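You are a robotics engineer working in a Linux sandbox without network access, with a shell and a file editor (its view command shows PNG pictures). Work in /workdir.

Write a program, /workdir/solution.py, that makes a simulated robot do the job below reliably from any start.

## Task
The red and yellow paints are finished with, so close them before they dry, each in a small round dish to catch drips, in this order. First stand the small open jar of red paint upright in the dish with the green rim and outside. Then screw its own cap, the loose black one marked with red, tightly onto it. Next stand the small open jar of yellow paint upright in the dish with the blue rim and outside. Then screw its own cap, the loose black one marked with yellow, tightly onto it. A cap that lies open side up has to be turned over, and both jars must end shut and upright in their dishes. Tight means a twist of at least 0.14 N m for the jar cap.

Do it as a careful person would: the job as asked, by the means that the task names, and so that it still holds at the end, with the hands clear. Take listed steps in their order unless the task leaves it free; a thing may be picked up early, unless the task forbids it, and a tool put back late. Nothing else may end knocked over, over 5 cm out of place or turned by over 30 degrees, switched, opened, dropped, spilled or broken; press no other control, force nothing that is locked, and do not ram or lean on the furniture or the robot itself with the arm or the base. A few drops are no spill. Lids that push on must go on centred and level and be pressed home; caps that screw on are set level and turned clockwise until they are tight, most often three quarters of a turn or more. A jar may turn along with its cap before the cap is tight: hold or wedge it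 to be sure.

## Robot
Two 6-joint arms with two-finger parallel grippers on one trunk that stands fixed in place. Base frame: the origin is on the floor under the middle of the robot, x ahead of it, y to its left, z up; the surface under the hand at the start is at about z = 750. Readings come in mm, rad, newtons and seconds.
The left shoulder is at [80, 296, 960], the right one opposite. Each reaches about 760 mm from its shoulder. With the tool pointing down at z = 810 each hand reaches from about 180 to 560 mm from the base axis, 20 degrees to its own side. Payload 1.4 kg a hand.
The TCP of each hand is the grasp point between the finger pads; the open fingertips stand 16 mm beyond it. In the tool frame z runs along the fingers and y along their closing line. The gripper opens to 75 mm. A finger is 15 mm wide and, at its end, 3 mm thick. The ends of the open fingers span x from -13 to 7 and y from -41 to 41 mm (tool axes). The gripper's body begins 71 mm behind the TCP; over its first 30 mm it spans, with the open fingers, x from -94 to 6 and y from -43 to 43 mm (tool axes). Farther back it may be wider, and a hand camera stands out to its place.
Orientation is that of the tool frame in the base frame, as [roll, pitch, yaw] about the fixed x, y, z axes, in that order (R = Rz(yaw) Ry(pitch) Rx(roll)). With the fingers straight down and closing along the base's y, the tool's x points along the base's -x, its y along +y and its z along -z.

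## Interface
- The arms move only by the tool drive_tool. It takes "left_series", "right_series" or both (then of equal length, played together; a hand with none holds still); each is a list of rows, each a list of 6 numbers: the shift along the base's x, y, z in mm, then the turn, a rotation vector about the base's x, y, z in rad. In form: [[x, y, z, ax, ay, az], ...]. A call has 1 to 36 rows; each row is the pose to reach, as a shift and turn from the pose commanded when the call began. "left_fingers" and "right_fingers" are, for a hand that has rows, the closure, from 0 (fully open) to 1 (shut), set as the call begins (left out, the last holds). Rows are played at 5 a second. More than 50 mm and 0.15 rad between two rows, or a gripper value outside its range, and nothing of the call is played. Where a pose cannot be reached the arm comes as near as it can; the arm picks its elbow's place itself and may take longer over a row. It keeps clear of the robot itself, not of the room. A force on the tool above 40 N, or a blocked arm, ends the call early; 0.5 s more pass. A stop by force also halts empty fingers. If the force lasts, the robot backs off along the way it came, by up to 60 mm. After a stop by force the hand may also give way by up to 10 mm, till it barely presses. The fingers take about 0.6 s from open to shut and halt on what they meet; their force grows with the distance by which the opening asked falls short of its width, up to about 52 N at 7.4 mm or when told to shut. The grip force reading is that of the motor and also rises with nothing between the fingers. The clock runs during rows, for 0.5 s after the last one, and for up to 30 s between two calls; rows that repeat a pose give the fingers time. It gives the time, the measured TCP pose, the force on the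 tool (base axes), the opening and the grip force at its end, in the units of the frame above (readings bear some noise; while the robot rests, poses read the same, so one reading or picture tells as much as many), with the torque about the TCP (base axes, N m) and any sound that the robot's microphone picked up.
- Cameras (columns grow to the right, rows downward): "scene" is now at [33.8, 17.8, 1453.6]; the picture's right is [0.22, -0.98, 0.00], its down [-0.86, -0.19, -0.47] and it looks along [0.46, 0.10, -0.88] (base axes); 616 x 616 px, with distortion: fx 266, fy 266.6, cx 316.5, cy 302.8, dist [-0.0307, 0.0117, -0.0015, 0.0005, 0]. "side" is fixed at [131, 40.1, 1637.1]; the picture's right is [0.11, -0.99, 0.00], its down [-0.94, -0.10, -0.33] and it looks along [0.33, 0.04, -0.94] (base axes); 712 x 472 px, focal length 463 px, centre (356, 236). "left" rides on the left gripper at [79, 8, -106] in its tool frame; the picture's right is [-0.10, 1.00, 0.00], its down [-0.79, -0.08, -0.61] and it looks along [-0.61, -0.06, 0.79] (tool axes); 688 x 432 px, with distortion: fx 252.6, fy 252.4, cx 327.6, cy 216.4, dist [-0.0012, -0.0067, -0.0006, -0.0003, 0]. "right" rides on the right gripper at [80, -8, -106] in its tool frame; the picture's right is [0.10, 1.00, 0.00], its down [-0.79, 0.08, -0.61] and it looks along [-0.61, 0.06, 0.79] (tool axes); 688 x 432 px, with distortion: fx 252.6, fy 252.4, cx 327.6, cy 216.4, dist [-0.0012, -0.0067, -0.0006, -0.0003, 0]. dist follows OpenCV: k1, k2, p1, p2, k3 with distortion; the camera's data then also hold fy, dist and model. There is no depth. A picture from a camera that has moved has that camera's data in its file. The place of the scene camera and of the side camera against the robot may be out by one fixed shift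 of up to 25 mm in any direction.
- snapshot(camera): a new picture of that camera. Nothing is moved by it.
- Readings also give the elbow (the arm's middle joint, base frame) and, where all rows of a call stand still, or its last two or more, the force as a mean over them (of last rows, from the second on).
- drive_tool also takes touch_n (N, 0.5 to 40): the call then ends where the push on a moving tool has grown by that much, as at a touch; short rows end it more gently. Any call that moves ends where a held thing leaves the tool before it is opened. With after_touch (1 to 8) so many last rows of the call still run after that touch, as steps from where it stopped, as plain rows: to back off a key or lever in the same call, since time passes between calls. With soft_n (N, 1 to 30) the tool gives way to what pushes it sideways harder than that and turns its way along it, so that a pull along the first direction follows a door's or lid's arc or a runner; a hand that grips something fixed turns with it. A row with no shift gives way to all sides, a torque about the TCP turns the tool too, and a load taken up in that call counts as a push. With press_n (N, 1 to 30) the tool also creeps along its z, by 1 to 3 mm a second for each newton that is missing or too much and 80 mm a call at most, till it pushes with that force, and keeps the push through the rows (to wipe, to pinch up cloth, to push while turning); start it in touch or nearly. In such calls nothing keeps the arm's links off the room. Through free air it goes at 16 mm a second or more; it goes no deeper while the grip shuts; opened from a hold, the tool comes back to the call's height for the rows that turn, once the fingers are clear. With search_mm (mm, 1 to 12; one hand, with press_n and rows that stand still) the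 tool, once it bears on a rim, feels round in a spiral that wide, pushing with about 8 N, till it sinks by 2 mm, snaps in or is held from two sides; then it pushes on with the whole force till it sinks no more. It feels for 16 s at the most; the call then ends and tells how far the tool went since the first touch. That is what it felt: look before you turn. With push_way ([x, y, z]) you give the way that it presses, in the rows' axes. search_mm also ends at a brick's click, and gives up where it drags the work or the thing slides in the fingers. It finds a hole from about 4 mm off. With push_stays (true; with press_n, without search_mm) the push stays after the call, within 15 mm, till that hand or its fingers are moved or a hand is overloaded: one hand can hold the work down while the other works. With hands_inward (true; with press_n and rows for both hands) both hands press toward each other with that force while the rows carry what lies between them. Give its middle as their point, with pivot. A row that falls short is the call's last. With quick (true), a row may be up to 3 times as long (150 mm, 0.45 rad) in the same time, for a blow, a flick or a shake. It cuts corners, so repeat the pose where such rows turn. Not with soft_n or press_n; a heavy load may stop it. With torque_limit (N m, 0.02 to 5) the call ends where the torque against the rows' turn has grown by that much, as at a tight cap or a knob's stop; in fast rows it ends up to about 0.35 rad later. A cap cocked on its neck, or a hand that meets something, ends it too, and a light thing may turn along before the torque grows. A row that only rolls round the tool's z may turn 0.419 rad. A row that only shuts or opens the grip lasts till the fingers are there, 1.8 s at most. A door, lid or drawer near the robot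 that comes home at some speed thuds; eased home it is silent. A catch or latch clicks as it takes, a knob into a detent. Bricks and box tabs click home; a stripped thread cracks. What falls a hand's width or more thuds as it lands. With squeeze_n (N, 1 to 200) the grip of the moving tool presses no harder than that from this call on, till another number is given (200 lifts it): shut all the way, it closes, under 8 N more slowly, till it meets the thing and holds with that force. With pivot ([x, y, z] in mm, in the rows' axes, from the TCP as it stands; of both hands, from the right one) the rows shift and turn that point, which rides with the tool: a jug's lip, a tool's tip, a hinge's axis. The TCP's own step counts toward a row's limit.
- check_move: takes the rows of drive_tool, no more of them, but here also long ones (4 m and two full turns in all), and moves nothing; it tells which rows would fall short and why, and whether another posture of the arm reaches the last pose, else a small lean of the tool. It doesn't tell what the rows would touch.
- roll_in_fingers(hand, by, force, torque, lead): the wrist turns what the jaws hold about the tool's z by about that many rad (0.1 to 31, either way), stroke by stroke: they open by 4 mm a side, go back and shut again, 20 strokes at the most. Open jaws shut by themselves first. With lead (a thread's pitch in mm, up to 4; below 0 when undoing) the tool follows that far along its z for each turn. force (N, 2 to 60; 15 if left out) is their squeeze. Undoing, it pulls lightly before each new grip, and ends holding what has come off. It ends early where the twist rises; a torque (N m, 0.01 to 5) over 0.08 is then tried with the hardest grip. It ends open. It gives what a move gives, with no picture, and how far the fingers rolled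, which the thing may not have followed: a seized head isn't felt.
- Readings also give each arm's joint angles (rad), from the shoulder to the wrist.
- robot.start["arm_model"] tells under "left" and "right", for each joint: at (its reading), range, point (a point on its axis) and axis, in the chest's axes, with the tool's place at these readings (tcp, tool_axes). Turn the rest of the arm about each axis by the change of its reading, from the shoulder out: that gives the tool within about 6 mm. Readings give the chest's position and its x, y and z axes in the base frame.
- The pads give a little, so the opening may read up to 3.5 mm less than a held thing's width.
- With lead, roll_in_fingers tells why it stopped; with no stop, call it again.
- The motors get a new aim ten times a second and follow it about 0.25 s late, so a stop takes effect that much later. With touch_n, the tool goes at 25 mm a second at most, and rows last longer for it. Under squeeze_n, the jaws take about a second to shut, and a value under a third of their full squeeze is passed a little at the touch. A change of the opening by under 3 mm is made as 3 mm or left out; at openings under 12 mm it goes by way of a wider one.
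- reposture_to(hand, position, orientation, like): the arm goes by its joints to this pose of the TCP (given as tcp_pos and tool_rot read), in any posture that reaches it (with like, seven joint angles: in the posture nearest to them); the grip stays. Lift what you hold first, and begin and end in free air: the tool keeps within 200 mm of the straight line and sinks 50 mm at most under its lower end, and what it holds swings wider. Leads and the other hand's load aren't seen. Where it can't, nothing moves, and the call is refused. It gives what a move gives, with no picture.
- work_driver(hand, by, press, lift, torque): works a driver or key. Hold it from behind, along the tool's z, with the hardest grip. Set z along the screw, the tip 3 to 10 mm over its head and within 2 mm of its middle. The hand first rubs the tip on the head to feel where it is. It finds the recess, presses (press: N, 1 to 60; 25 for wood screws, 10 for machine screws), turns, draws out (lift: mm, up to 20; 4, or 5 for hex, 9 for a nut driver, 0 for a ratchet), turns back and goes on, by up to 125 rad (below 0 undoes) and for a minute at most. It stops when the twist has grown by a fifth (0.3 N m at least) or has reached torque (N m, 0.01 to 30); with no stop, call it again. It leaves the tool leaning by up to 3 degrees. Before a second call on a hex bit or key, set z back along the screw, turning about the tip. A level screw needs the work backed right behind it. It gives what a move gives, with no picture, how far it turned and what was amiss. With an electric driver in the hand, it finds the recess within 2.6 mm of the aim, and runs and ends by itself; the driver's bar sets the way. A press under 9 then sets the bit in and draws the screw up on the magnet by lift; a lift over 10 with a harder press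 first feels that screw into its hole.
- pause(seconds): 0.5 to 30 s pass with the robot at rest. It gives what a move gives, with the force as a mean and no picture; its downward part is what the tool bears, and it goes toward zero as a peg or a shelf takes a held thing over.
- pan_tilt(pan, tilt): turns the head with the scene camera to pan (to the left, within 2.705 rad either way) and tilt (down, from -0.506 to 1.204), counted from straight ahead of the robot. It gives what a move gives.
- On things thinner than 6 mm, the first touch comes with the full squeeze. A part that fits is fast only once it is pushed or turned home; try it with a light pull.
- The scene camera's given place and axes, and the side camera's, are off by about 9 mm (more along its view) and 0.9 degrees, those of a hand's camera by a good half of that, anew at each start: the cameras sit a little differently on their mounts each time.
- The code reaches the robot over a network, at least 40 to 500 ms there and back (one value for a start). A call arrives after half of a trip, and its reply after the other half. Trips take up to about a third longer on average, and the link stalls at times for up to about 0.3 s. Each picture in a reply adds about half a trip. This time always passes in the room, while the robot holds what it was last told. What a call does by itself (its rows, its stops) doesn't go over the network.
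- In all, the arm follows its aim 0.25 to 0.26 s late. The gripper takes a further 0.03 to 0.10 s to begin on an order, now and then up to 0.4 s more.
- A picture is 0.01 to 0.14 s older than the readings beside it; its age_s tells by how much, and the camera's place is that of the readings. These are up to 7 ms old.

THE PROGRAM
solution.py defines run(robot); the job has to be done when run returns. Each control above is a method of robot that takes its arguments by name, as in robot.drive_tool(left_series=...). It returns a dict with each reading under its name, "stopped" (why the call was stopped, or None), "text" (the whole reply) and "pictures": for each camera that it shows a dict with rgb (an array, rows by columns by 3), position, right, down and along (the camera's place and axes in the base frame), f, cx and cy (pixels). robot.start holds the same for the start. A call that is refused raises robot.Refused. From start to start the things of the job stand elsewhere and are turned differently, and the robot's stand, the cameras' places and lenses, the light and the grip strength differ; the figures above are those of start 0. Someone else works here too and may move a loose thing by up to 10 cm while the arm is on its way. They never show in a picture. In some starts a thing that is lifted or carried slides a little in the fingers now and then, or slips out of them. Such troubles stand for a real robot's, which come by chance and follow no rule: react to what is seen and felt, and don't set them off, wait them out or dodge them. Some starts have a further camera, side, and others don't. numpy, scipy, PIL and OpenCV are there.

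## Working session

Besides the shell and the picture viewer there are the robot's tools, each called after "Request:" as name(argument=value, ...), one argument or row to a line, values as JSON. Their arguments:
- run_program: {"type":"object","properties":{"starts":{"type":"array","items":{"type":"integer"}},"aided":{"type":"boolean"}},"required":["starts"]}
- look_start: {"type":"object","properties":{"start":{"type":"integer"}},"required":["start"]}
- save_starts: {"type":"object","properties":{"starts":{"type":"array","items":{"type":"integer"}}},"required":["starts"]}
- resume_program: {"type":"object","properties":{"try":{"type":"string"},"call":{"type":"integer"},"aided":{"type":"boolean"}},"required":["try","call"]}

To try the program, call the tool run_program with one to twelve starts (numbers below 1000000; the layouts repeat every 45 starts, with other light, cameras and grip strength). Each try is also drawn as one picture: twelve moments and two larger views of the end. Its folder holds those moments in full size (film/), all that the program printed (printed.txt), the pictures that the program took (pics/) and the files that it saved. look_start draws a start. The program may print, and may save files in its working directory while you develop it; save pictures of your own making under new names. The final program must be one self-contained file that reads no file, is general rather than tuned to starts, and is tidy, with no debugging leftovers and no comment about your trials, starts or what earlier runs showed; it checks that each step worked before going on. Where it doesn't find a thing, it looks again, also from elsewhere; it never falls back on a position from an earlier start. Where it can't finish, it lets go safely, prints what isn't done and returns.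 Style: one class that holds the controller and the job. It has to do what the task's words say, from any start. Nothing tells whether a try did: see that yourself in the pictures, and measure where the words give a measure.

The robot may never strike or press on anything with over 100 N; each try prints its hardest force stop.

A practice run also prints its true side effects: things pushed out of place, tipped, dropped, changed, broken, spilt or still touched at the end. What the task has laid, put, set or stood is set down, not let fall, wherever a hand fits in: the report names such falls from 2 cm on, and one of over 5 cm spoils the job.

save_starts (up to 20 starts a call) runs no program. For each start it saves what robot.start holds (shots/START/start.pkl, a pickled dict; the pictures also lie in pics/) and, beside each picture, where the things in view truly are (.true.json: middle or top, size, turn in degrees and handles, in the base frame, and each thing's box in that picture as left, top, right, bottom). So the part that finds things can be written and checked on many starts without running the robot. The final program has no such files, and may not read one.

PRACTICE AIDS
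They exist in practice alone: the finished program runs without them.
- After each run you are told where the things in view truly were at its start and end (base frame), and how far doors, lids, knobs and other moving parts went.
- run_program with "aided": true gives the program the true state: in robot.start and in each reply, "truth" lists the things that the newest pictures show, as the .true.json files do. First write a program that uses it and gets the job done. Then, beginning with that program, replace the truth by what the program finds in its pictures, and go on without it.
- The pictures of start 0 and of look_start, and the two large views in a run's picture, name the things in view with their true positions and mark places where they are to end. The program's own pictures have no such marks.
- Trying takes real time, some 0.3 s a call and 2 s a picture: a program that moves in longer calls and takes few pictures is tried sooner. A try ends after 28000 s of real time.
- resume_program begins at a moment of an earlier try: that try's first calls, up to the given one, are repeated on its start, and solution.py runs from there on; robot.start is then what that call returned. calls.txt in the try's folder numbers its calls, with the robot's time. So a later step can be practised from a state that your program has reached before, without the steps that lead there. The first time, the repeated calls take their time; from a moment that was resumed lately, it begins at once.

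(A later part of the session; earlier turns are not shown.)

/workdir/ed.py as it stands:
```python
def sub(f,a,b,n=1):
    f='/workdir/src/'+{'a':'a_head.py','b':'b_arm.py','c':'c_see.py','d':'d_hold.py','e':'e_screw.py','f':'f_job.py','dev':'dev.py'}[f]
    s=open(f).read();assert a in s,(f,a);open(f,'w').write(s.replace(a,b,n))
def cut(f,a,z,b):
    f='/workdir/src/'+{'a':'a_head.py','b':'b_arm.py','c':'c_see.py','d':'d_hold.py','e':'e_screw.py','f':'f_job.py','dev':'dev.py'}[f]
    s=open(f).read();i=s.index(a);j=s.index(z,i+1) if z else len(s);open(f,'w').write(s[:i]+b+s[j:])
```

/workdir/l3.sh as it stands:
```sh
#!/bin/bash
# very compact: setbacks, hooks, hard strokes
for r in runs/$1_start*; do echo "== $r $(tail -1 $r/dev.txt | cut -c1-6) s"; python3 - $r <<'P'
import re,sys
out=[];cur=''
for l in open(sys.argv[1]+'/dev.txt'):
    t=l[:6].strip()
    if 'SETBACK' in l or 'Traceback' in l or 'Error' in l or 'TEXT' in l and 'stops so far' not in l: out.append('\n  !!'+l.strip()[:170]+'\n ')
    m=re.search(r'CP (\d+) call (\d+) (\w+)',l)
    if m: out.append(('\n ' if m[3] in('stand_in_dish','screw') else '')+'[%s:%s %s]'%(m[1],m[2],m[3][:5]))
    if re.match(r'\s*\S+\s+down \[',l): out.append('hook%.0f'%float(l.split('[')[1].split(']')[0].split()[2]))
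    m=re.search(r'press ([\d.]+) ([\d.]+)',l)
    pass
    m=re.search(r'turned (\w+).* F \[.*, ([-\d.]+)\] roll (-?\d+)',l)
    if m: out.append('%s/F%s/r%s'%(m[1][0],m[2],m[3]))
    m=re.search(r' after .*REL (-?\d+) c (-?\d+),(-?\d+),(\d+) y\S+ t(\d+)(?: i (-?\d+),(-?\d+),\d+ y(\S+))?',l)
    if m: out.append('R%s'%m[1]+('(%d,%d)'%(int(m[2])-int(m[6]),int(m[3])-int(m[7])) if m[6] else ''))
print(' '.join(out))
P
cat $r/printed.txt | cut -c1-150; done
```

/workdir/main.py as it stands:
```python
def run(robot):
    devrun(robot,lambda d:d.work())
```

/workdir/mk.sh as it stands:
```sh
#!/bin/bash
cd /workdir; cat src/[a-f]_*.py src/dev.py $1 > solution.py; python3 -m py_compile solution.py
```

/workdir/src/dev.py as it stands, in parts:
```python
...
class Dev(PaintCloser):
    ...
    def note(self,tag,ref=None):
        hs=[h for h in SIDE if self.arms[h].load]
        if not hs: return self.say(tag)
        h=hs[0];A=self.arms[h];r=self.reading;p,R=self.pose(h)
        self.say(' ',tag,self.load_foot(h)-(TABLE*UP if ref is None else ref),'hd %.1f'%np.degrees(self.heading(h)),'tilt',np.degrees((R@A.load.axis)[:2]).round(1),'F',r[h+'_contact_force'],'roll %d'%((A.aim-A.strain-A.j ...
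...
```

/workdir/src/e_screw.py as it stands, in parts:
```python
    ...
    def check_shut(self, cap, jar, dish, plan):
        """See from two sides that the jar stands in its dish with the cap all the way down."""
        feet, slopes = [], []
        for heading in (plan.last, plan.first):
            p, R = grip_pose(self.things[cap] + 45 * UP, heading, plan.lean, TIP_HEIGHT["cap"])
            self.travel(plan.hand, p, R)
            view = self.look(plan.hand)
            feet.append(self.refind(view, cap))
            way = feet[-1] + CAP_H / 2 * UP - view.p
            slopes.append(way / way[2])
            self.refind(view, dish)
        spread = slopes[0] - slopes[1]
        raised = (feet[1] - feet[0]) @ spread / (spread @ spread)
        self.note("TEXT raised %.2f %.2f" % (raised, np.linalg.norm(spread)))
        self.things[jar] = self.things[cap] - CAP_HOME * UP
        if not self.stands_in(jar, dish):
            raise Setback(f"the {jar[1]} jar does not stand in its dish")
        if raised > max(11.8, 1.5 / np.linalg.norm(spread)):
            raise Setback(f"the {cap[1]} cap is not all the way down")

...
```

Request:
run_program(
  starts=[8,3,19,9],
  aided=true,
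)

```text
start 8: the program ran to its end; ended at 880 s after 784 calls; force stops 0; side effects: none; picture: runs/052_start8/film.png
truly, at the start (base frame, mm): 
truly, at the end (base frame, mm): paint jar middle [325.0, 96.0, 776.0], turned -42.0 degrees; mixing dish middle [323.0, 89.0, 765.0], turned -69.0 degrees; paint jar middle [315.0, -168.0, 776.0], turned 33.0 degrees; mixing dish middle [318.0, -170.0, 765.0], turned -149.0 degrees; jar cap middle [315.0, -168.0, 791.0], turned -16.0 degrees; jar cap middle [325.0, 96.0, 791.0], turned 17.0 degrees; number block middle [549.0, 354.0, 767.0], turned -95.0 degrees; number block middle [545.0, 292.0, 767.0], turned -78.0 degrees; number block middle [549.0, 230.0, 767.0], turned -93.0 degrees; letter block middle [610.0, 360.0, 767.0], turned -83.0 degrees; fine brush middle [601.0, -435.0, 759.0], turned 0.0 degrees; round brush middle [601.0, -413.0, 760.0], turned 0.0 degrees; thick brush middle [601.0, -457.0, 761.0], turned 0.0 degrees; letter block middle [614.0, 298.0, 767.0], turned -99.0 degrees; jar cap middle [569.0, -176.0, 783.0], turned -55.0 degrees
The red paint stands tightly shut in the green dish.
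The yellow paint stands tightly shut in the blue dish.

start 3: the program ran to its end; ended at 812 s after 484 calls; force stops 0; side effects: none; picture: runs/052_start3/film.png
truly, at the start (base frame, mm): 
truly, at the end (base frame, mm): paint jar middle [391.0, 95.0, 776.0], turned -48.0 degrees; mixing dish middle [395.0, 91.0, 765.0], turned -130.0 degrees; paint jar middle [346.0, -45.0, 776.0], turned 14.0 degrees; mixing dish middle [348.0, -44.0, 765.0], turned -85.0 degrees; number block middle [495.0, 392.0, 767.0], turned -78.0 degrees; number block middle [499.0, 454.0, 767.0], turned -95.0 degrees; number block middle [499.0, 330.0, 767.0], turned -93.0 degrees; fine brush middle [551.0, -335.0, 759.0], turned 0.0 degrees; jar cap middle [391.0, 95.0, 791.0], turned -108.0 degrees; thick brush middle [551.0, -357.0, 761.0], turned 0.0 degrees; round brush middle [551.0, -313.0, 760.0], turned 0.0 degrees; letter block middle [564.0, 398.0, 767.0], turned -99.0 degrees; letter block middle [560.0, 460.0, 767.0], turned -83.0 degrees; letter block middle [560.0, 336.0, 767.0], turned -86.0 degrees; jar cap middle [346.0, -45.0, 791.0], turned 166.0 degrees; crayon middle [530.0, 255.0, 754.0], turned 3.0 degrees
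The red paint stands tightly shut in the green dish.
The yellow paint stands tightly shut in the blue dish.

start 19: the program ran to its end; ended at 967 s after 442 calls; force stops 0; side effects: none; picture: runs/052_start19/film.png
truly, at the start (base frame, mm): 
truly, at the end (base frame, mm): paint jar middle [445.0, 73.0, 776.0], turned 1.0 degrees; mixing dish middle [447.0, 66.0, 765.0], turned 16.0 degrees; paint jar middle [468.0, -113.0, 776.0], turned 0.0 degrees; mixing dish middle [467.0, -113.0, 765.0], turned 142.0 degrees; number block middle [549.0, 404.0, 767.0], turned -95.0 degrees; number block middle [545.0, 342.0, 767.0], turned -78.0 degrees; number block middle [549.0, 280.0, 767.0], turned -93.0 degrees; jar cap middle [468.0, -113.0, 791.0], turned -5.0 degrees; jar cap middle [445.0, 73.0, 791.0], turned -117.0 degrees; letter block middle [610.0, 410.0, 767.0], turned -83.0 degrees; fine brush middle [601.0, -385.0, 759.0], turned 0.0 degrees; round brush middle [601.0, -363.0, 760.0], turned 0.0 degrees; letter block middle [614.0, 348.0, 767.0], turned -99.0 degrees; thick brush middle [601.0, -407.0, 761.0], turned 0.0 degrees
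The red paint stands tightly shut in the green dish.
The yellow paint stands tightly shut in the blue dish.

start 9: the program ran to its end; ended at 829 s after 444 calls; force stops 0; side effects: none; picture: runs/052_start9/film.png
truly, at the start (base frame, mm): 
truly, at the end (base frame, mm): paint jar middle [432.0, 97.0, 776.0], turned 53.0 degrees; mixing dish middle [430.0, 89.0, 765.0], turned -6.0 degrees; paint jar middle [418.0, -124.0, 776.0], turned -6.0 degrees; mixing dish middle [417.0, -126.0, 765.0], turned -148.0 degrees; number block middle [549.0, 404.0, 767.0], turned -95.0 degrees; number block middle [545.0, 342.0, 767.0], turned -78.0 degrees; jar cap middle [418.0, -124.0, 791.0], turned 144.0 degrees; number block middle [549.0, 280.0, 767.0], turned -93.0 degrees; jar cap middle [432.0, 97.0, 791.0], turned -127.0 degrees; letter block middle [610.0, 410.0, 767.0], turned -83.0 degrees; letter block middle [614.0, 348.0, 767.0], turned -99.0 degrees; fine brush middle [601.0, -385.0, 759.0], turned 0.0 degrees; round brush middle [601.0, -363.0, 760.0], turned 0.0 degrees; letter block middle [610.0, 286.0, 767.0], turned -86.0 degrees; thick brush middle [601.0, -407.0, 761.0], turned 0.0 degrees; crayon middle [580.0, 205.0, 754.0], turned 3.0 degrees
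The red paint stands tightly shut in the green dish.
The yellow paint stands tightly shut in the blue dish.
```

```bash
cd /workdir && ./l3.sh 052
```

```text
== runs/052_start19  960.2 s
[0:0 free_] 
 [1:32 stand] [2:61 ready] [3:68 hand_] [4:105 put_o] hook-1 hook-6 
 [5:137 screw] F/F16.1/r-10 R51(-2,1) F/F16.1/r-15 R-100(-1,1) F/F16.2/r-14 R-103(3,6) T/F30.1/r-22 R-118(1,4) T/F30.0/r-25 R-118(-2,7) T/F30.2/r-26 R-118(-2,7) 
  !!521.1 TEXT raised -1.29 0.97
  
 [6:234 stand] [7:270 ready] [8:278 hand_] [9:319 put_o] hook-2 hook-8 
 [10:348 screw] F/F14.8/r9 R155(1,-2) F/F15.6/r13 R7(0,-2) F/F15.6/r20 R4(-4,-1) T/F29.7/r22 R-4(0,1) T/F30.6/r23 R-5(-4,4) T/F29.4/r26 R-5(1,0) 
  !!960.2 TEXT raised -0.04 0.96
  [11:441 free_]
The red paint stands tightly shut in the green dish.
The yellow paint stands tightly shut in the blue dish.
== runs/052_start3  805.6 s
[0:0 free_] 
 [1:32 stand] [2:82 ready] [3:90 hand_] [4:128 put_o] hook-6 
 [5:144 screw] F/F15.6/r-4 R-174(2,1) F/F14.6/r-11 R31(1,1) F/F14.9/r-16 R-43(1,8) F/F15.2/r-21 R-46(-3,6) T/F30.2/r-27 R-60(-2,4) T/F30.7/r-24 R-60(-5,5) T/F30.9/r-22 R-60(-4,4) 
  !!464.3 TEXT raised -0.59 1.03
  
 [6:251 stand] [7:344 ready] [8:353 hand_] [9:389 put_o] hook-8 
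 [10:404 screw] F/F15.6/r8 R-49(1,0) F/F14.4/r11 R163(1,0) F/F15.3/r12 R161(-1,3) T/F30.3/r19 R153(-1,3) T/F31.8/r19 R152(-5,2) T/F30.7/r19 R152(-2,-1) 
  !!805.6 TEXT raised 0.37 1.05
  [11:483 free_]
The red paint stands tightly shut in the green dish.
The yellow paint stands tightly shut in the blue dish.
== runs/052_start8  873.6 s
[0:0 free_] 
 [1:32 stand] [2:208 ready] [3:218 hand_] [4:256 put_o] hook-7 
 [5:269 screw] F/F14.8/r-15 R-54(5,1) F/F13.7/r-11 R152(-1,4) F/F15.5/r-15 R76(3,7) F/F13.1/r-14 R75(2,4) T/F30.4/r-26 R60(2,5) T/F31.2/r-28 R59(1,3) T/F30.6/r-17 R59(2,7) 
  !!468.9 TEXT raised -0.24 1.01
  
 [6:371 stand] [7:618 ready] [8:627 hand_] [9:667 put_o] hook-8 
 [10:685 screw] F/F13.6/r8 R111(-2,-2) F/F13.9/r9 R-37(-3,-2) F/F13.7/r10 R-39(-7,0) T/F29.5/r26 R-49(-2,-1) T/F31.7/r16 R-49(-5,1) T/F31.2/r19 R-49(-3,2) 
  !!873.6 TEXT raised 0.44 0.93
  [11:783 free_]
The red paint stands tightly shut in the green dish.
The yellow paint stands tightly shut in the blue dish.
== runs/052_start9  822.7 s
[0:0 free_] 
 [1:32 stand] [2:70 ready] [3:77 hand_] [4:124 put_o] hook-7 
 [5:139 screw] F/F14.4/r-9 R86(4,-1) F/F14.3/r-13 R-70(2,0) F/F14.1/r-12 R-162(3,8) F/F13.4/r-13 R-164(4,8) T/F30.0/r-24 R-176(2,7) T/F30.5/r-26 R-180(1,4) T/F30.6/r-19 R-180(2,8) 
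  !!480.6 TEXT raised -1.27 0.97
  
 [6:250 stand] [7:303 ready] [8:312 hand_] [9:347 put_o] hook-7 
 [10:359 screw] F/F14.2/r1 R-52(3,4) F/F14.8/r10 R160(4,2) F/F14.8/r13 R158(1,1) T/F30.2/r23 R150(-1,2) T/F31.7/r19 R150(-5,3) T/F30.6/r21 R150(1,2) 
  !!822.7 TEXT raised 0.00 1.05
  [11:443 free_]
The red paint stands tightly shut in the green dish.
The yellow paint stands tightly shut in the blue dish.
```

```bash
cd /workdir && cat > x.py <<'EOF'
from ed import *
sub('e','if raised > max(11.8, 1.5 / np.linalg.norm(spread)):','if raised > 1.6 / min(np.linalg.norm(spread), 1):')
sub('e','self.note("TEXT raised','self.note("raised')
EOF
./py x.py; ./mk.sh main.py; python3 - <<'EOF'
s=open('/workdir/l3.sh').read()
s=s.replace("    m=re.search(r'press ([\\d.]+) ([\\d.]+)',l)\n    pass","    m=re.search(r'raised (\\S+)',l)\n    if m: out.append('^'+m[1])")
s=s.replace("if m: out.append('%s/F%s/r%s'%(m[1][0],m[2],m[3]))","if m: out.append('F%.0f'%float(m[2]))").replace("+('(%d,%d)'%(int(m[2])-int(m[6]),int(m[3])-int(m[7])) if m[6] else '')","")
s=s.replace("cat $r/printed.txt | cut -c1-150","grep -v 'stands tightly\\|^Setback' $r/printed.txt | cut -c1-150")
open('/workdir/l3.sh','w').write(s)
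EOF
./l3.sh 052 | head -6
```

```text
== runs/052_start19  960.2 s
[0:0 free_] 
 [1:32 stand] [2:61 ready] [3:68 hand_] [4:105 put_o] hook-1 hook-6 
 [5:137 screw] F16 R51 F16 R-100 F16 R-103 F30 R-118 F30 R-118 F30 R-118 
  !!521.1 TEXT raised -1.29 0.97
  ^-1.29 
```

Request:
run_program(
  starts=[0,4,5,6,7,10,12,13,14,15,16,17],
  aided=true,
)

```text
start 0: the program ran to its end; ended at 1068 s after 862 calls; force stops 0; side effects: none; picture: runs/053_start0/film.png
truly, at the start (base frame, mm): 
truly, at the end (base frame, mm): paint jar middle [321.0, 183.0, 776.0], turned 96.0 degrees; mixing dish middle [322.0, 179.0, 765.0], turned 90.0 degrees; paint jar middle [335.0, -49.0, 776.0], turned 121.0 degrees; mixing dish middle [336.0, -50.0, 765.0], turned 171.0 degrees; jar cap middle [321.0, 183.0, 791.0], turned 55.0 degrees; number block middle [545.0, 392.0, 767.0], turned -78.0 degrees; number block middle [549.0, 454.0, 767.0], turned -95.0 degrees; jar cap middle [335.0, -49.0, 791.0], turned -73.0 degrees; number block middle [549.0, 330.0, 767.0], turned -93.0 degrees; fine brush middle [601.0, -335.0, 759.0], turned 0.0 degrees; thick brush middle [601.0, -357.0, 761.0], turned 0.0 degrees; round brush middle [601.0, -313.0, 760.0], turned 0.0 degrees
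The red paint stands tightly shut in the green dish.
Setback: the blue dish is not where it was.
The yellow paint stands tightly shut in the blue dish.

start 4: the program ran to its end; ended at 765 s after 1000 calls; force stops 0; side effects: none; picture: runs/053_start4/film.png
truly, at the start (base frame, mm): 
truly, at the end (base frame, mm): paint jar middle [270.0, 127.0, 776.0], turned -45.0 degrees; mixing dish middle [270.0, 124.0, 765.0], turned -148.0 degrees; paint jar middle [318.0, -196.0, 776.0], turned -5.0 degrees; mixing dish middle [318.0, -197.0, 765.0], turned 129.0 degrees; jar cap middle [318.0, -196.0, 791.0], turned 135.0 degrees; jar cap middle [270.0, 127.0, 791.0], turned -156.0 degrees; number block middle [499.0, 354.0, 767.0], turned -95.0 degrees; number block middle [495.0, 292.0, 767.0], turned -78.0 degrees; fine brush middle [551.0, -435.0, 759.0], turned 0.0 degrees; round brush middle [551.0, -413.0, 760.0], turned 0.0 degrees; number block middle [499.0, 230.0, 767.0], turned -93.0 degrees; thick brush middle [551.0, -457.0, 761.0], turned 0.0 degrees; letter block middle [560.0, 360.0, 767.0], turned -83.0 degrees; jar cap middle [519.0, -176.0, 783.0], turned -55.0 degrees; paint jar middle [519.0, -176.0, 768.0], turned -55.0 degrees; letter block middle [564.0, 298.0, 767.0], turned -99.0 degrees
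The red paint stands tightly shut in the green dish.
The yellow paint stands tightly shut in the blue dish.

start 5: the program ran to its end; ended at 817 s after 1003 calls; force stops 0; side effects: none; picture: runs/053_start5/film.png
truly, at the start (base frame, mm): 
truly, at the end (base frame, mm): paint jar middle [276.0, 122.0, 776.0], turned 99.0 degrees; mixing dish middle [276.0, 116.0, 765.0], turned 142.0 degrees; paint jar middle [294.0, -116.0, 776.0], turned 9.0 degrees; mixing dish middle [297.0, -120.0, 765.0], turned 168.0 degrees; number block middle [449.0, 404.0, 767.0], turned -95.0 degrees; number block middle [445.0, 342.0, 767.0], turned -78.0 degrees; number block middle [449.0, 280.0, 767.0], turned -93.0 degrees; jar cap middle [294.0, -116.0, 791.0], turned 157.0 degrees; jar cap middle [276.0, 122.0, 791.0], turned -177.0 degrees; fine brush middle [501.0, -385.0, 759.0], turned 0.0 degrees; round brush middle [501.0, -363.0, 760.0], turned 0.0 degrees; thick brush middle [501.0, -407.0, 761.0], turned 0.0 degrees; letter block middle [510.0, 410.0, 767.0], turned -83.0 degrees; letter block middle [514.0, 348.0, 767.0], turned -99.0 degrees; jar cap middle [450.0, -171.0, 783.0], turned -37.0 degrees; letter block middle [510.0, 286.0, 767.0], turned -86.0 degrees
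The red paint stands tightly shut in the green dish.
The yellow paint stands tightly shut in the blue dish.

start 6: the program ran to its end; ended at 726 s after 460 calls; force stops 0; side effects: jar yellow tipped; jar yellow is still touched; picture: runs/053_start6/film.png
truly, at the start (base frame, mm): 
truly, at the end (base frame, mm): paint jar middle [311.0, 133.0, 776.0], turned -107.0 degrees; mixing dish middle [311.0, 128.0, 765.0], turned 87.0 degrees; paint jar middle [210.0, -405.0, 951.0], turned -101.0 degrees; mixing dish middle [396.0, -66.0, 765.0], turned -160.0 degrees; jar cap middle [311.0, 133.0, 791.0], turned -126.0 degrees; number block middle [495.0, 392.0, 767.0], turned -78.0 degrees; number block middle [499.0, 454.0, 767.0], turned -95.0 degrees; number block middle [499.0, 330.0, 767.0], turned -93.0 degrees; letter block middle [564.0, 398.0, 767.0], turned -99.0 degrees; letter block middle [560.0, 336.0, 767.0], turned -86.0 degrees; letter block middle [560.0, 460.0, 767.0], turned -83.0 degrees; crayon middle [530.0, 255.0, 754.0], turned 3.0 degrees; fine brush middle [551.0, -335.0, 759.0], turned 0.0 degrees; thick brush middle [551.0, -357.0, 761.0], turned 0.0 degrees; crayon middle [536.0, 231.0, 754.0], turned -4.0 degrees; round brush middle [551.0, -313.0, 760.0], turned 0.0 degrees
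The red paint stands tightly shut in the green dish.
Setback: the yellow jar is not borne where it was to stand.
Setback: the yellow jar is not borne where it was to stand.
Setback: the yellow jar is not borne where it was to stand.
Not done: the yellow paint is not known to be tightly shut in the blue dish.

start 7: the program ran to its end; ended at 839 s after 485 calls; force stops 0; side effects: none; picture: runs/053_start7/film.png
truly, at the start (base frame, mm): 
truly, at the end (base frame, mm): paint jar middle [358.0, 138.0, 776.0], turned -103.0 degrees; mixing dish middle [362.0, 134.0, 765.0], turned -75.0 degrees; paint jar middle [374.0, -136.0, 776.0], turned -2.0 degrees; mixing dish middle [379.0, -136.0, 765.0], turned 63.0 degrees; jar cap middle [374.0, -136.0, 791.0], turned -8.0 degrees; jar cap middle [358.0, 138.0, 791.0], turned 36.0 degrees; number block middle [549.0, 404.0, 767.0], turned -95.0 degrees; number block middle [545.0, 342.0, 767.0], turned -78.0 degrees; number block middle [549.0, 280.0, 767.0], turned -93.0 degrees; fine brush middle [601.0, -385.0, 759.0], turned 0.0 degrees; round brush middle [601.0, -363.0, 760.0], turned 0.0 degrees; thick brush middle [601.0, -407.0, 761.0], turned 0.0 degrees; letter block middle [610.0, 410.0, 767.0], turned -83.0 degrees
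The red paint stands tightly shut in the green dish.
The yellow paint stands tightly shut in the blue dish.

start 10: the program ran to its end; ended at 804 s after 772 calls; force stops 0; side effects: none; picture: runs/053_start10/film.png
truly, at the start (base frame, mm): 
truly, at the end (base frame, mm): paint jar middle [261.0, 146.0, 776.0], turned 0.0 degrees; mixing dish middle [260.0, 142.0, 765.0], turned -164.0 degrees; paint jar middle [398.0, -103.0, 776.0], turned 3.0 degrees; mixing dish middle [400.0, -106.0, 765.0], turned 35.0 degrees; jar cap middle [261.0, 146.0, 791.0], turned 62.0 degrees; number block middle [499.0, 404.0, 767.0], turned -95.0 degrees; number block middle [495.0, 342.0, 767.0], turned -78.0 degrees; number block middle [499.0, 280.0, 767.0], turned -93.0 degrees; letter block middle [560.0, 410.0, 767.0], turned -83.0 degrees; jar cap middle [398.0, -103.0, 791.0], turned -14.0 degrees; letter block middle [564.0, 348.0, 767.0], turned -99.0 degrees; fine brush middle [551.0, -385.0, 759.0], turned 0.0 degrees; round brush middle [551.0, -363.0, 760.0], turned 0.0 degrees; letter block middle [560.0, 286.0, 767.0], turned -86.0 degrees; thick brush middle [551.0, -407.0, 761.0], turned 0.0 degrees; crayon middle [530.0, 205.0, 754.0], turned 3.0 degrees
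The red paint stands tightly shut in the green dish.
The yellow paint stands tightly shut in the blue dish.

start 12: the program ran to its end; ended at 921 s after 532 calls; force stops 0; side effects: none; picture: runs/053_start12/film.png
truly, at the start (base frame, mm): 
truly, at the end (base frame, mm): paint jar middle [334.0, 74.0, 776.0], turned 111.0 degrees; mixing dish middle [331.0, 69.0, 765.0], turned -133.0 degrees; paint jar middle [399.0, -146.0, 776.0], turned -5.0 degrees; mixing dish middle [402.0, -149.0, 765.0], turned 19.0 degrees; jar cap middle [399.0, -146.0, 791.0], turned 139.0 degrees; number block middle [549.0, 354.0, 767.0], turned -95.0 degrees; jar cap middle [334.0, 74.0, 791.0], turned -136.0 degrees; number block middle [545.0, 292.0, 767.0], turned -78.0 degrees; number block middle [549.0, 230.0, 767.0], turned -93.0 degrees; letter block middle [610.0, 360.0, 767.0], turned -83.0 degrees; letter block middle [614.0, 298.0, 767.0], turned -99.0 degrees
The red paint stands tightly shut in the green dish.
The yellow paint stands tightly shut in the blue dish.

start 13: the program ran to its end; ended at 856 s after 621 calls; force stops 0; side effects: none; picture: runs/053_start13/film.png
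truly, at the start (base frame, mm): 
truly, at the end (base frame, mm): paint jar middle [380.0, 79.0, 776.0], turned 0.0 degrees; mixing dish middle [385.0, 77.0, 765.0], turned -135.0 degrees; paint jar middle [306.0, -164.0, 776.0], turned 26.0 degrees; mixing dish middle [311.0, -164.0, 765.0], turned 156.0 degrees; jar cap middle [306.0, -164.0, 791.0], turned 148.0 degrees; number block middle [499.0, 404.0, 767.0], turned -95.0 degrees; number block middle [495.0, 342.0, 767.0], turned -78.0 degrees; number block middle [499.0, 280.0, 767.0], turned -93.0 degrees; fine brush middle [551.0, -385.0, 759.0], turned 0.0 degrees; round brush middle [551.0, -363.0, 760.0], turned 0.0 degrees; thick brush middle [551.0, -407.0, 761.0], turned 0.0 degrees; jar cap middle [380.0, 79.0, 791.0], turned 33.0 degrees; letter block middle [560.0, 410.0, 767.0], turned -83.0 degrees; letter block middle [564.0, 348.0, 767.0], turned -99.0 degrees; brush rest middle [595.0, -385.0, 758.0], turned -90.0 degrees; letter block middle [560.0, 286.0, 767.0], turned -86.0 degrees
The red paint stands tightly shut in the green dish.
The yellow paint stands tightly shut in the blue dish.

start 14: the program ran to its end; ended at 808 s after 519 calls; force stops 0; side effects: none; picture: runs/053_start14/film.png
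truly, at the start (base frame, mm): 
truly, at the end (base frame, mm): paint jar middle [370.0, 53.0, 776.0], turned 70.0 degrees; mixing dish middle [369.0, 50.0, 765.0], turned 71.0 degrees; paint jar middle [357.0, -139.0, 776.0], turned -8.0 degrees; mixing dish middle [360.0, -139.0, 765.0], turned -39.0 degrees; jar cap middle [357.0, -139.0, 791.0], turned -13.0 degrees; number block middle [499.0, 404.0, 767.0], turned -95.0 degrees; number block middle [495.0, 342.0, 767.0], turned -78.0 degrees; number block middle [499.0, 280.0, 767.0], turned -93.0 degrees; letter block middle [560.0, 410.0, 767.0], turned -83.0 degrees; fine brush middle [551.0, -385.0, 759.0], turned 0.0 degrees; round brush middle [551.0, -363.0, 760.0], turned 0.0 degrees; letter block middle [564.0, 348.0, 767.0], turned -99.0 degrees; thick brush middle [551.0, -407.0, 761.0], turned 0.0 degrees; letter block middle [560.0, 286.0, 767.0], turned -86.0 degrees; jar cap middle [370.0, 53.0, 791.0], turned 31.0 degrees; crayon middle [530.0, 205.0, 754.0], turned 3.0 degrees
The red paint stands tightly shut in the green dish.
The yellow paint stands tightly shut in the blue dish.

start 15: the program did not end by itself; ended at 105 s after 91 calls; force stops 0; side effects: none; picture: runs/053_start15/film.png
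truly, at the start (base frame, mm): 
truly, at the end (base frame, mm):

start 16: the program ran to its end; ended at 883 s after 565 calls; force stops 0; side effects: none; picture: runs/053_start16/film.png
truly, at the start (base frame, mm): 
truly, at the end (base frame, mm): paint jar middle [352.0, 95.0, 776.0], turned -9.0 degrees; mixing dish middle [353.0, 89.0, 765.0], turned -105.0 degrees; paint jar middle [347.0, -141.0, 776.0], turned -6.0 degrees; mixing dish middle [350.0, -144.0, 765.0], turned 18.0 degrees; jar cap middle [347.0, -141.0, 791.0], turned 148.0 degrees; number block middle [499.0, 404.0, 767.0], turned -95.0 degrees; number block middle [495.0, 342.0, 767.0], turned -78.0 degrees; number block middle [499.0, 280.0, 767.0], turned -93.0 degrees; jar cap middle [352.0, 95.0, 791.0], turned 27.0 degrees; fine brush middle [551.0, -385.0, 759.0], turned 0.0 degrees; round brush middle [551.0, -363.0, 760.0], turned 0.0 degrees; letter block middle [560.0, 410.0, 767.0], turned -83.0 degrees; thick brush middle [551.0, -407.0, 761.0], turned 0.0 degrees; letter block middle [564.0, 348.0, 767.0], turned -99.0 degrees; letter block middle [560.0, 286.0, 767.0], turned -86.0 degrees; crayon middle [530.0, 205.0, 754.0], turned 3.0 degrees
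The red paint stands tightly shut in the green dish.
The yellow paint stands tightly shut in the blue dish.

start 17: the program ran to its end; ended at 967 s after 797 calls; force stops 0; side effects: none; picture: runs/053_start17/film.png
truly, at the start (base frame, mm): 
truly, at the end (base frame, mm): paint jar middle [341.0, 124.0, 776.0], turned -81.0 degrees; mixing dish middle [339.0, 120.0, 765.0], turned 4.0 degrees; paint jar middle [313.0, -145.0, 776.0], turned 58.0 degrees; mixing dish middle [314.0, -145.0, 765.0], turned 85.0 degrees; jar cap middle [313.0, -145.0, 791.0], turned 151.0 degrees; number block middle [499.0, 404.0, 767.0], turned -95.0 degrees; number block middle [495.0, 342.0, 767.0], turned -78.0 degrees; jar cap middle [341.0, 124.0, 791.0], turned -173.0 degrees; number block middle [499.0, 280.0, 767.0], turned -93.0 degrees; fine brush middle [551.0, -385.0, 759.0], turned 0.0 degrees; letter block middle [560.0, 410.0, 767.0], turned -83.0 degrees; round brush middle [551.0, -363.0, 760.0], turned 0.0 degrees; thick brush middle [551.0, -407.0, 761.0], turned 0.0 degrees; letter block middle [564.0, 348.0, 767.0], turned -99.0 degrees; letter block middle [560.0, 286.0, 767.0], turned -86.0 degrees; crayon middle [530.0, 205.0, 754.0], turned 3.0 degrees
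The red paint stands tightly shut in the green dish.
The yellow paint stands tightly shut in the blue dish.
```

```bash
cd /workdir && ./l3.sh 053
```

```text
== runs/053_start0 1061.6 s
[0:0 free_] 
 [1:32 stand] [2:238 ready] [3:247 hand_] [4:290 put_o] hook-6 
 [5:308 screw] F15 R-165 F14 R40 F16 R-26 F31 R-41 F30 R-41 F30 R-41 ^-1.27 
 [6:388 stand] [7:503 ready] [8:513 hand_] [9:552 put_o] hook-6 
 [10:567 screw] F13 R-33 F14 R177 F15 R176 F30 R167 F30 R166 F31 R166 
  !!802.1 SETBACK the blue dish is not where it was
  [11:648 free_] 
 [12:766 screw] F16 R167 F15 R166 F14 R167 F30 R167 F32 R166 F30 R166 ^0.41 [13:861 free_]
== runs/053_start10  798.5 s
[0:0 free_] 
 [1:32 stand] [2:408 ready] [3:415 hand_] [4:457 put_o] hook-5 
 [5:474 screw] F14 R-51 F15 R163 F17 R76 F16 R76 F31 R61 F31 R62 F30 R62 ^-0.08 
 [6:567 stand] [7:613 ready] [8:623 hand_] [9:662 put_o] hook-6 
 [10:678 screw] F15 R143 F16 R-7 F18 R-9 F29 R-17 F31 R-18 F30 R-17 ^0.25 [11:771 free_]
== runs/053_start12  915.1 s
[0:0 free_] 
 [1:32 stand] [2:174 ready] [3:181 hand_] [4:221 put_o] hook-8 
 [5:238 screw] F15 R0 F13 R-156 F15 R128 F15 R128 F30 R113 F31 R113 F30 R113 ^-1.26 
 [6:334 stand] [7:382 ready] [8:396 hand_] [9:432 put_o] hook-7 
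 [10:447 screw] F16 R-56 F15 R154 F16 R152 F31 R144 F30 R144 F31 R144 ^0.05 [11:531 free_]
== runs/053_start13  850.2 s
[0:0 free_] 
 [1:32 stand] [2:78 ready] [3:86 hand_] [4:125 put_o] hook-6 
 [5:147 screw] F14 R-158 F15 R50 F18 R46 F30 R34 F31 R34 F31 R33 ^-1.62 
 [6:236 stand] [7:471 ready] [8:478 hand_] [9:522 put_o] hook-7 
 [10:537 screw] F14 R-78 F14 R133 F15 R130 F31 R122 F32 R122 F31 R122 ^0.35 [11:620 free_]
== runs/053_start14  801.9 s
[0:0 free_] 
 [1:32 stand] [2:104 ready] [3:112 hand_] [4:156 put_o] hook-7 
 [5:177 screw] F16 R129 F16 R-22 F15 R-24 F31 R-39 F30 R-38 F32 R-39 ^-0.74 
 [6:257 stand] [7:359 ready] [8:366 hand_] [9:408 put_o] hook-6 
 [10:427 screw] F15 R155 F15 R6 F15 R3 F30 R-4 F31 R-5 F30 R-5 ^0.14 [11:518 free_]
== runs/053_start15  100.8 s
[0:0 free_] 
 [1:32 stand]
== runs/053_start16  877.0 s
[0:0 free_] 
 [1:32 stand] [2:104 ready] [3:115 hand_] [4:153 put_o] hook-6 
 [5:169 screw] F15 R-48 F16 R155 F16 R54 F16 R50 F30 R36 F30 R36 F31 R36 ^-0.39 
 [6:279 stand] [7:404 ready] [8:414 hand_] [9:458 put_o] hook-6 
 [10:476 screw] F14 R-47 F14 R166 F16 R163 F31 R154 F29 R154 F31 R154 ^0.33 [11:564 free_]
== runs/053_start17  960.4 s
[0:0 free_] 
 [1:32 stand] [2:212 ready] [3:223 hand_] [4:264 put_o] hook-8 
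 [5:279 screw] F14 R77 F14 R-74 F15 R-77 F31 R-93 F30 R-92 F30 R-92 ^-0.51 
 [6:361 stand] [7:651 ready] [8:659 hand_] [9:697 put_o] hook-7 
 [10:716 screw] F14 R-106 F14 R107 F15 R104 F31 R94 F32 R94 F30 R93 ^0.30 [11:796 free_]
== runs/053_start4  759.4 s
[0:0 free_] 
 [1:32 stand] [2:431 ready] [3:439 hand_] [4:478 put_o] hook-6 
 [5:492 screw] F15 R68 F15 R-78 F15 R-96 F31 R-110 F31 R-111 F31 R-111 ^0.02 
 [6:571 stand] [7:850 ready] [8:859 hand_] [9:900 put_o] hook-6 
 [10:916 screw] F12 R-61 F13 R152 F14 R149 F31 R140 F30 R140 F30 R140 ^0.08 [11:999 free_]
== runs/053_start5  810.8 s
[0:0 free_] 
 [1:32 stand] [2:425 ready] [3:435 hand_] [4:475 put_o] hook-6 
 [5:492 screw] F14 R-39 F16 R165 F15 R100 F31 R84 F31 R84 F30 R84 ^-1.28 
 [6:568 stand] [7:860 ready] [8:867 hand_] [9:906 put_o] hook-6 
 [10:919 screw] F15 R-52 F13 R161 F15 R157 F30 R148 F30 R148 F30 R148 ^0.13 [11:1002 free_]
== runs/053_start6  707.9 s
[0:0 free_] 
 [1:32 stand] [2:253 ready] [3:260 hand_] [4:298 put_o] hook-6 
 [5:316 screw] F15 R-113 F14 R92 F15 R-2 F16 R-5 F32 R-19 F32 R-19 F30 R-19 ^-0.98 
 [6:416 stand] 
  !!678.1   SETBACK the yellow jar is not borne where it was to stand [403.66 -58.95  28.83] hd 34.9 tilt [-0.9 -0.8] F [0.0, -1.7, 5.3] roll 4 26.5
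  [7:439 free_] 
  !!691.4   SETBACK the yellow jar is not borne where it was to stand [353.21  32.78  21.16] hd 48.9 tilt [-0.9 -0.9] F [-0.7, -1.6, 5.3] roll -3 26.5
  [8:445 free_] 
  !!703.4   SETBACK the yellow jar is not borne where it was to stand [353.06  33.37  21.07] hd 48.4 tilt [-0.7 -0.9] F [-1.5, -2.1, 4.0] roll 2 26.5
  [9:451 free_]
Not done: the yellow paint is not known to be tightly shut in the blue dish.
== runs/053_start7  833.0 s
[0:0 free_] 
 [1:32 stand] [2:115 ready] [3:123 hand_] [4:161 put_o] hook-7 
 [5:185 screw] F15 R-5 F15 R-160 F16 R154 F31 R139 F31 R139 F31 R139 ^-1.00 
 [6:259 stand] [7:319 ready] [8:327 hand_] [9:372 put_o] hook-7 
 [10:391 screw] F14 R154 F16 R6 F15 R4 F30 R-5 F30 R-5 F31 R-6 ^-0.28 [11:484 free_]
```

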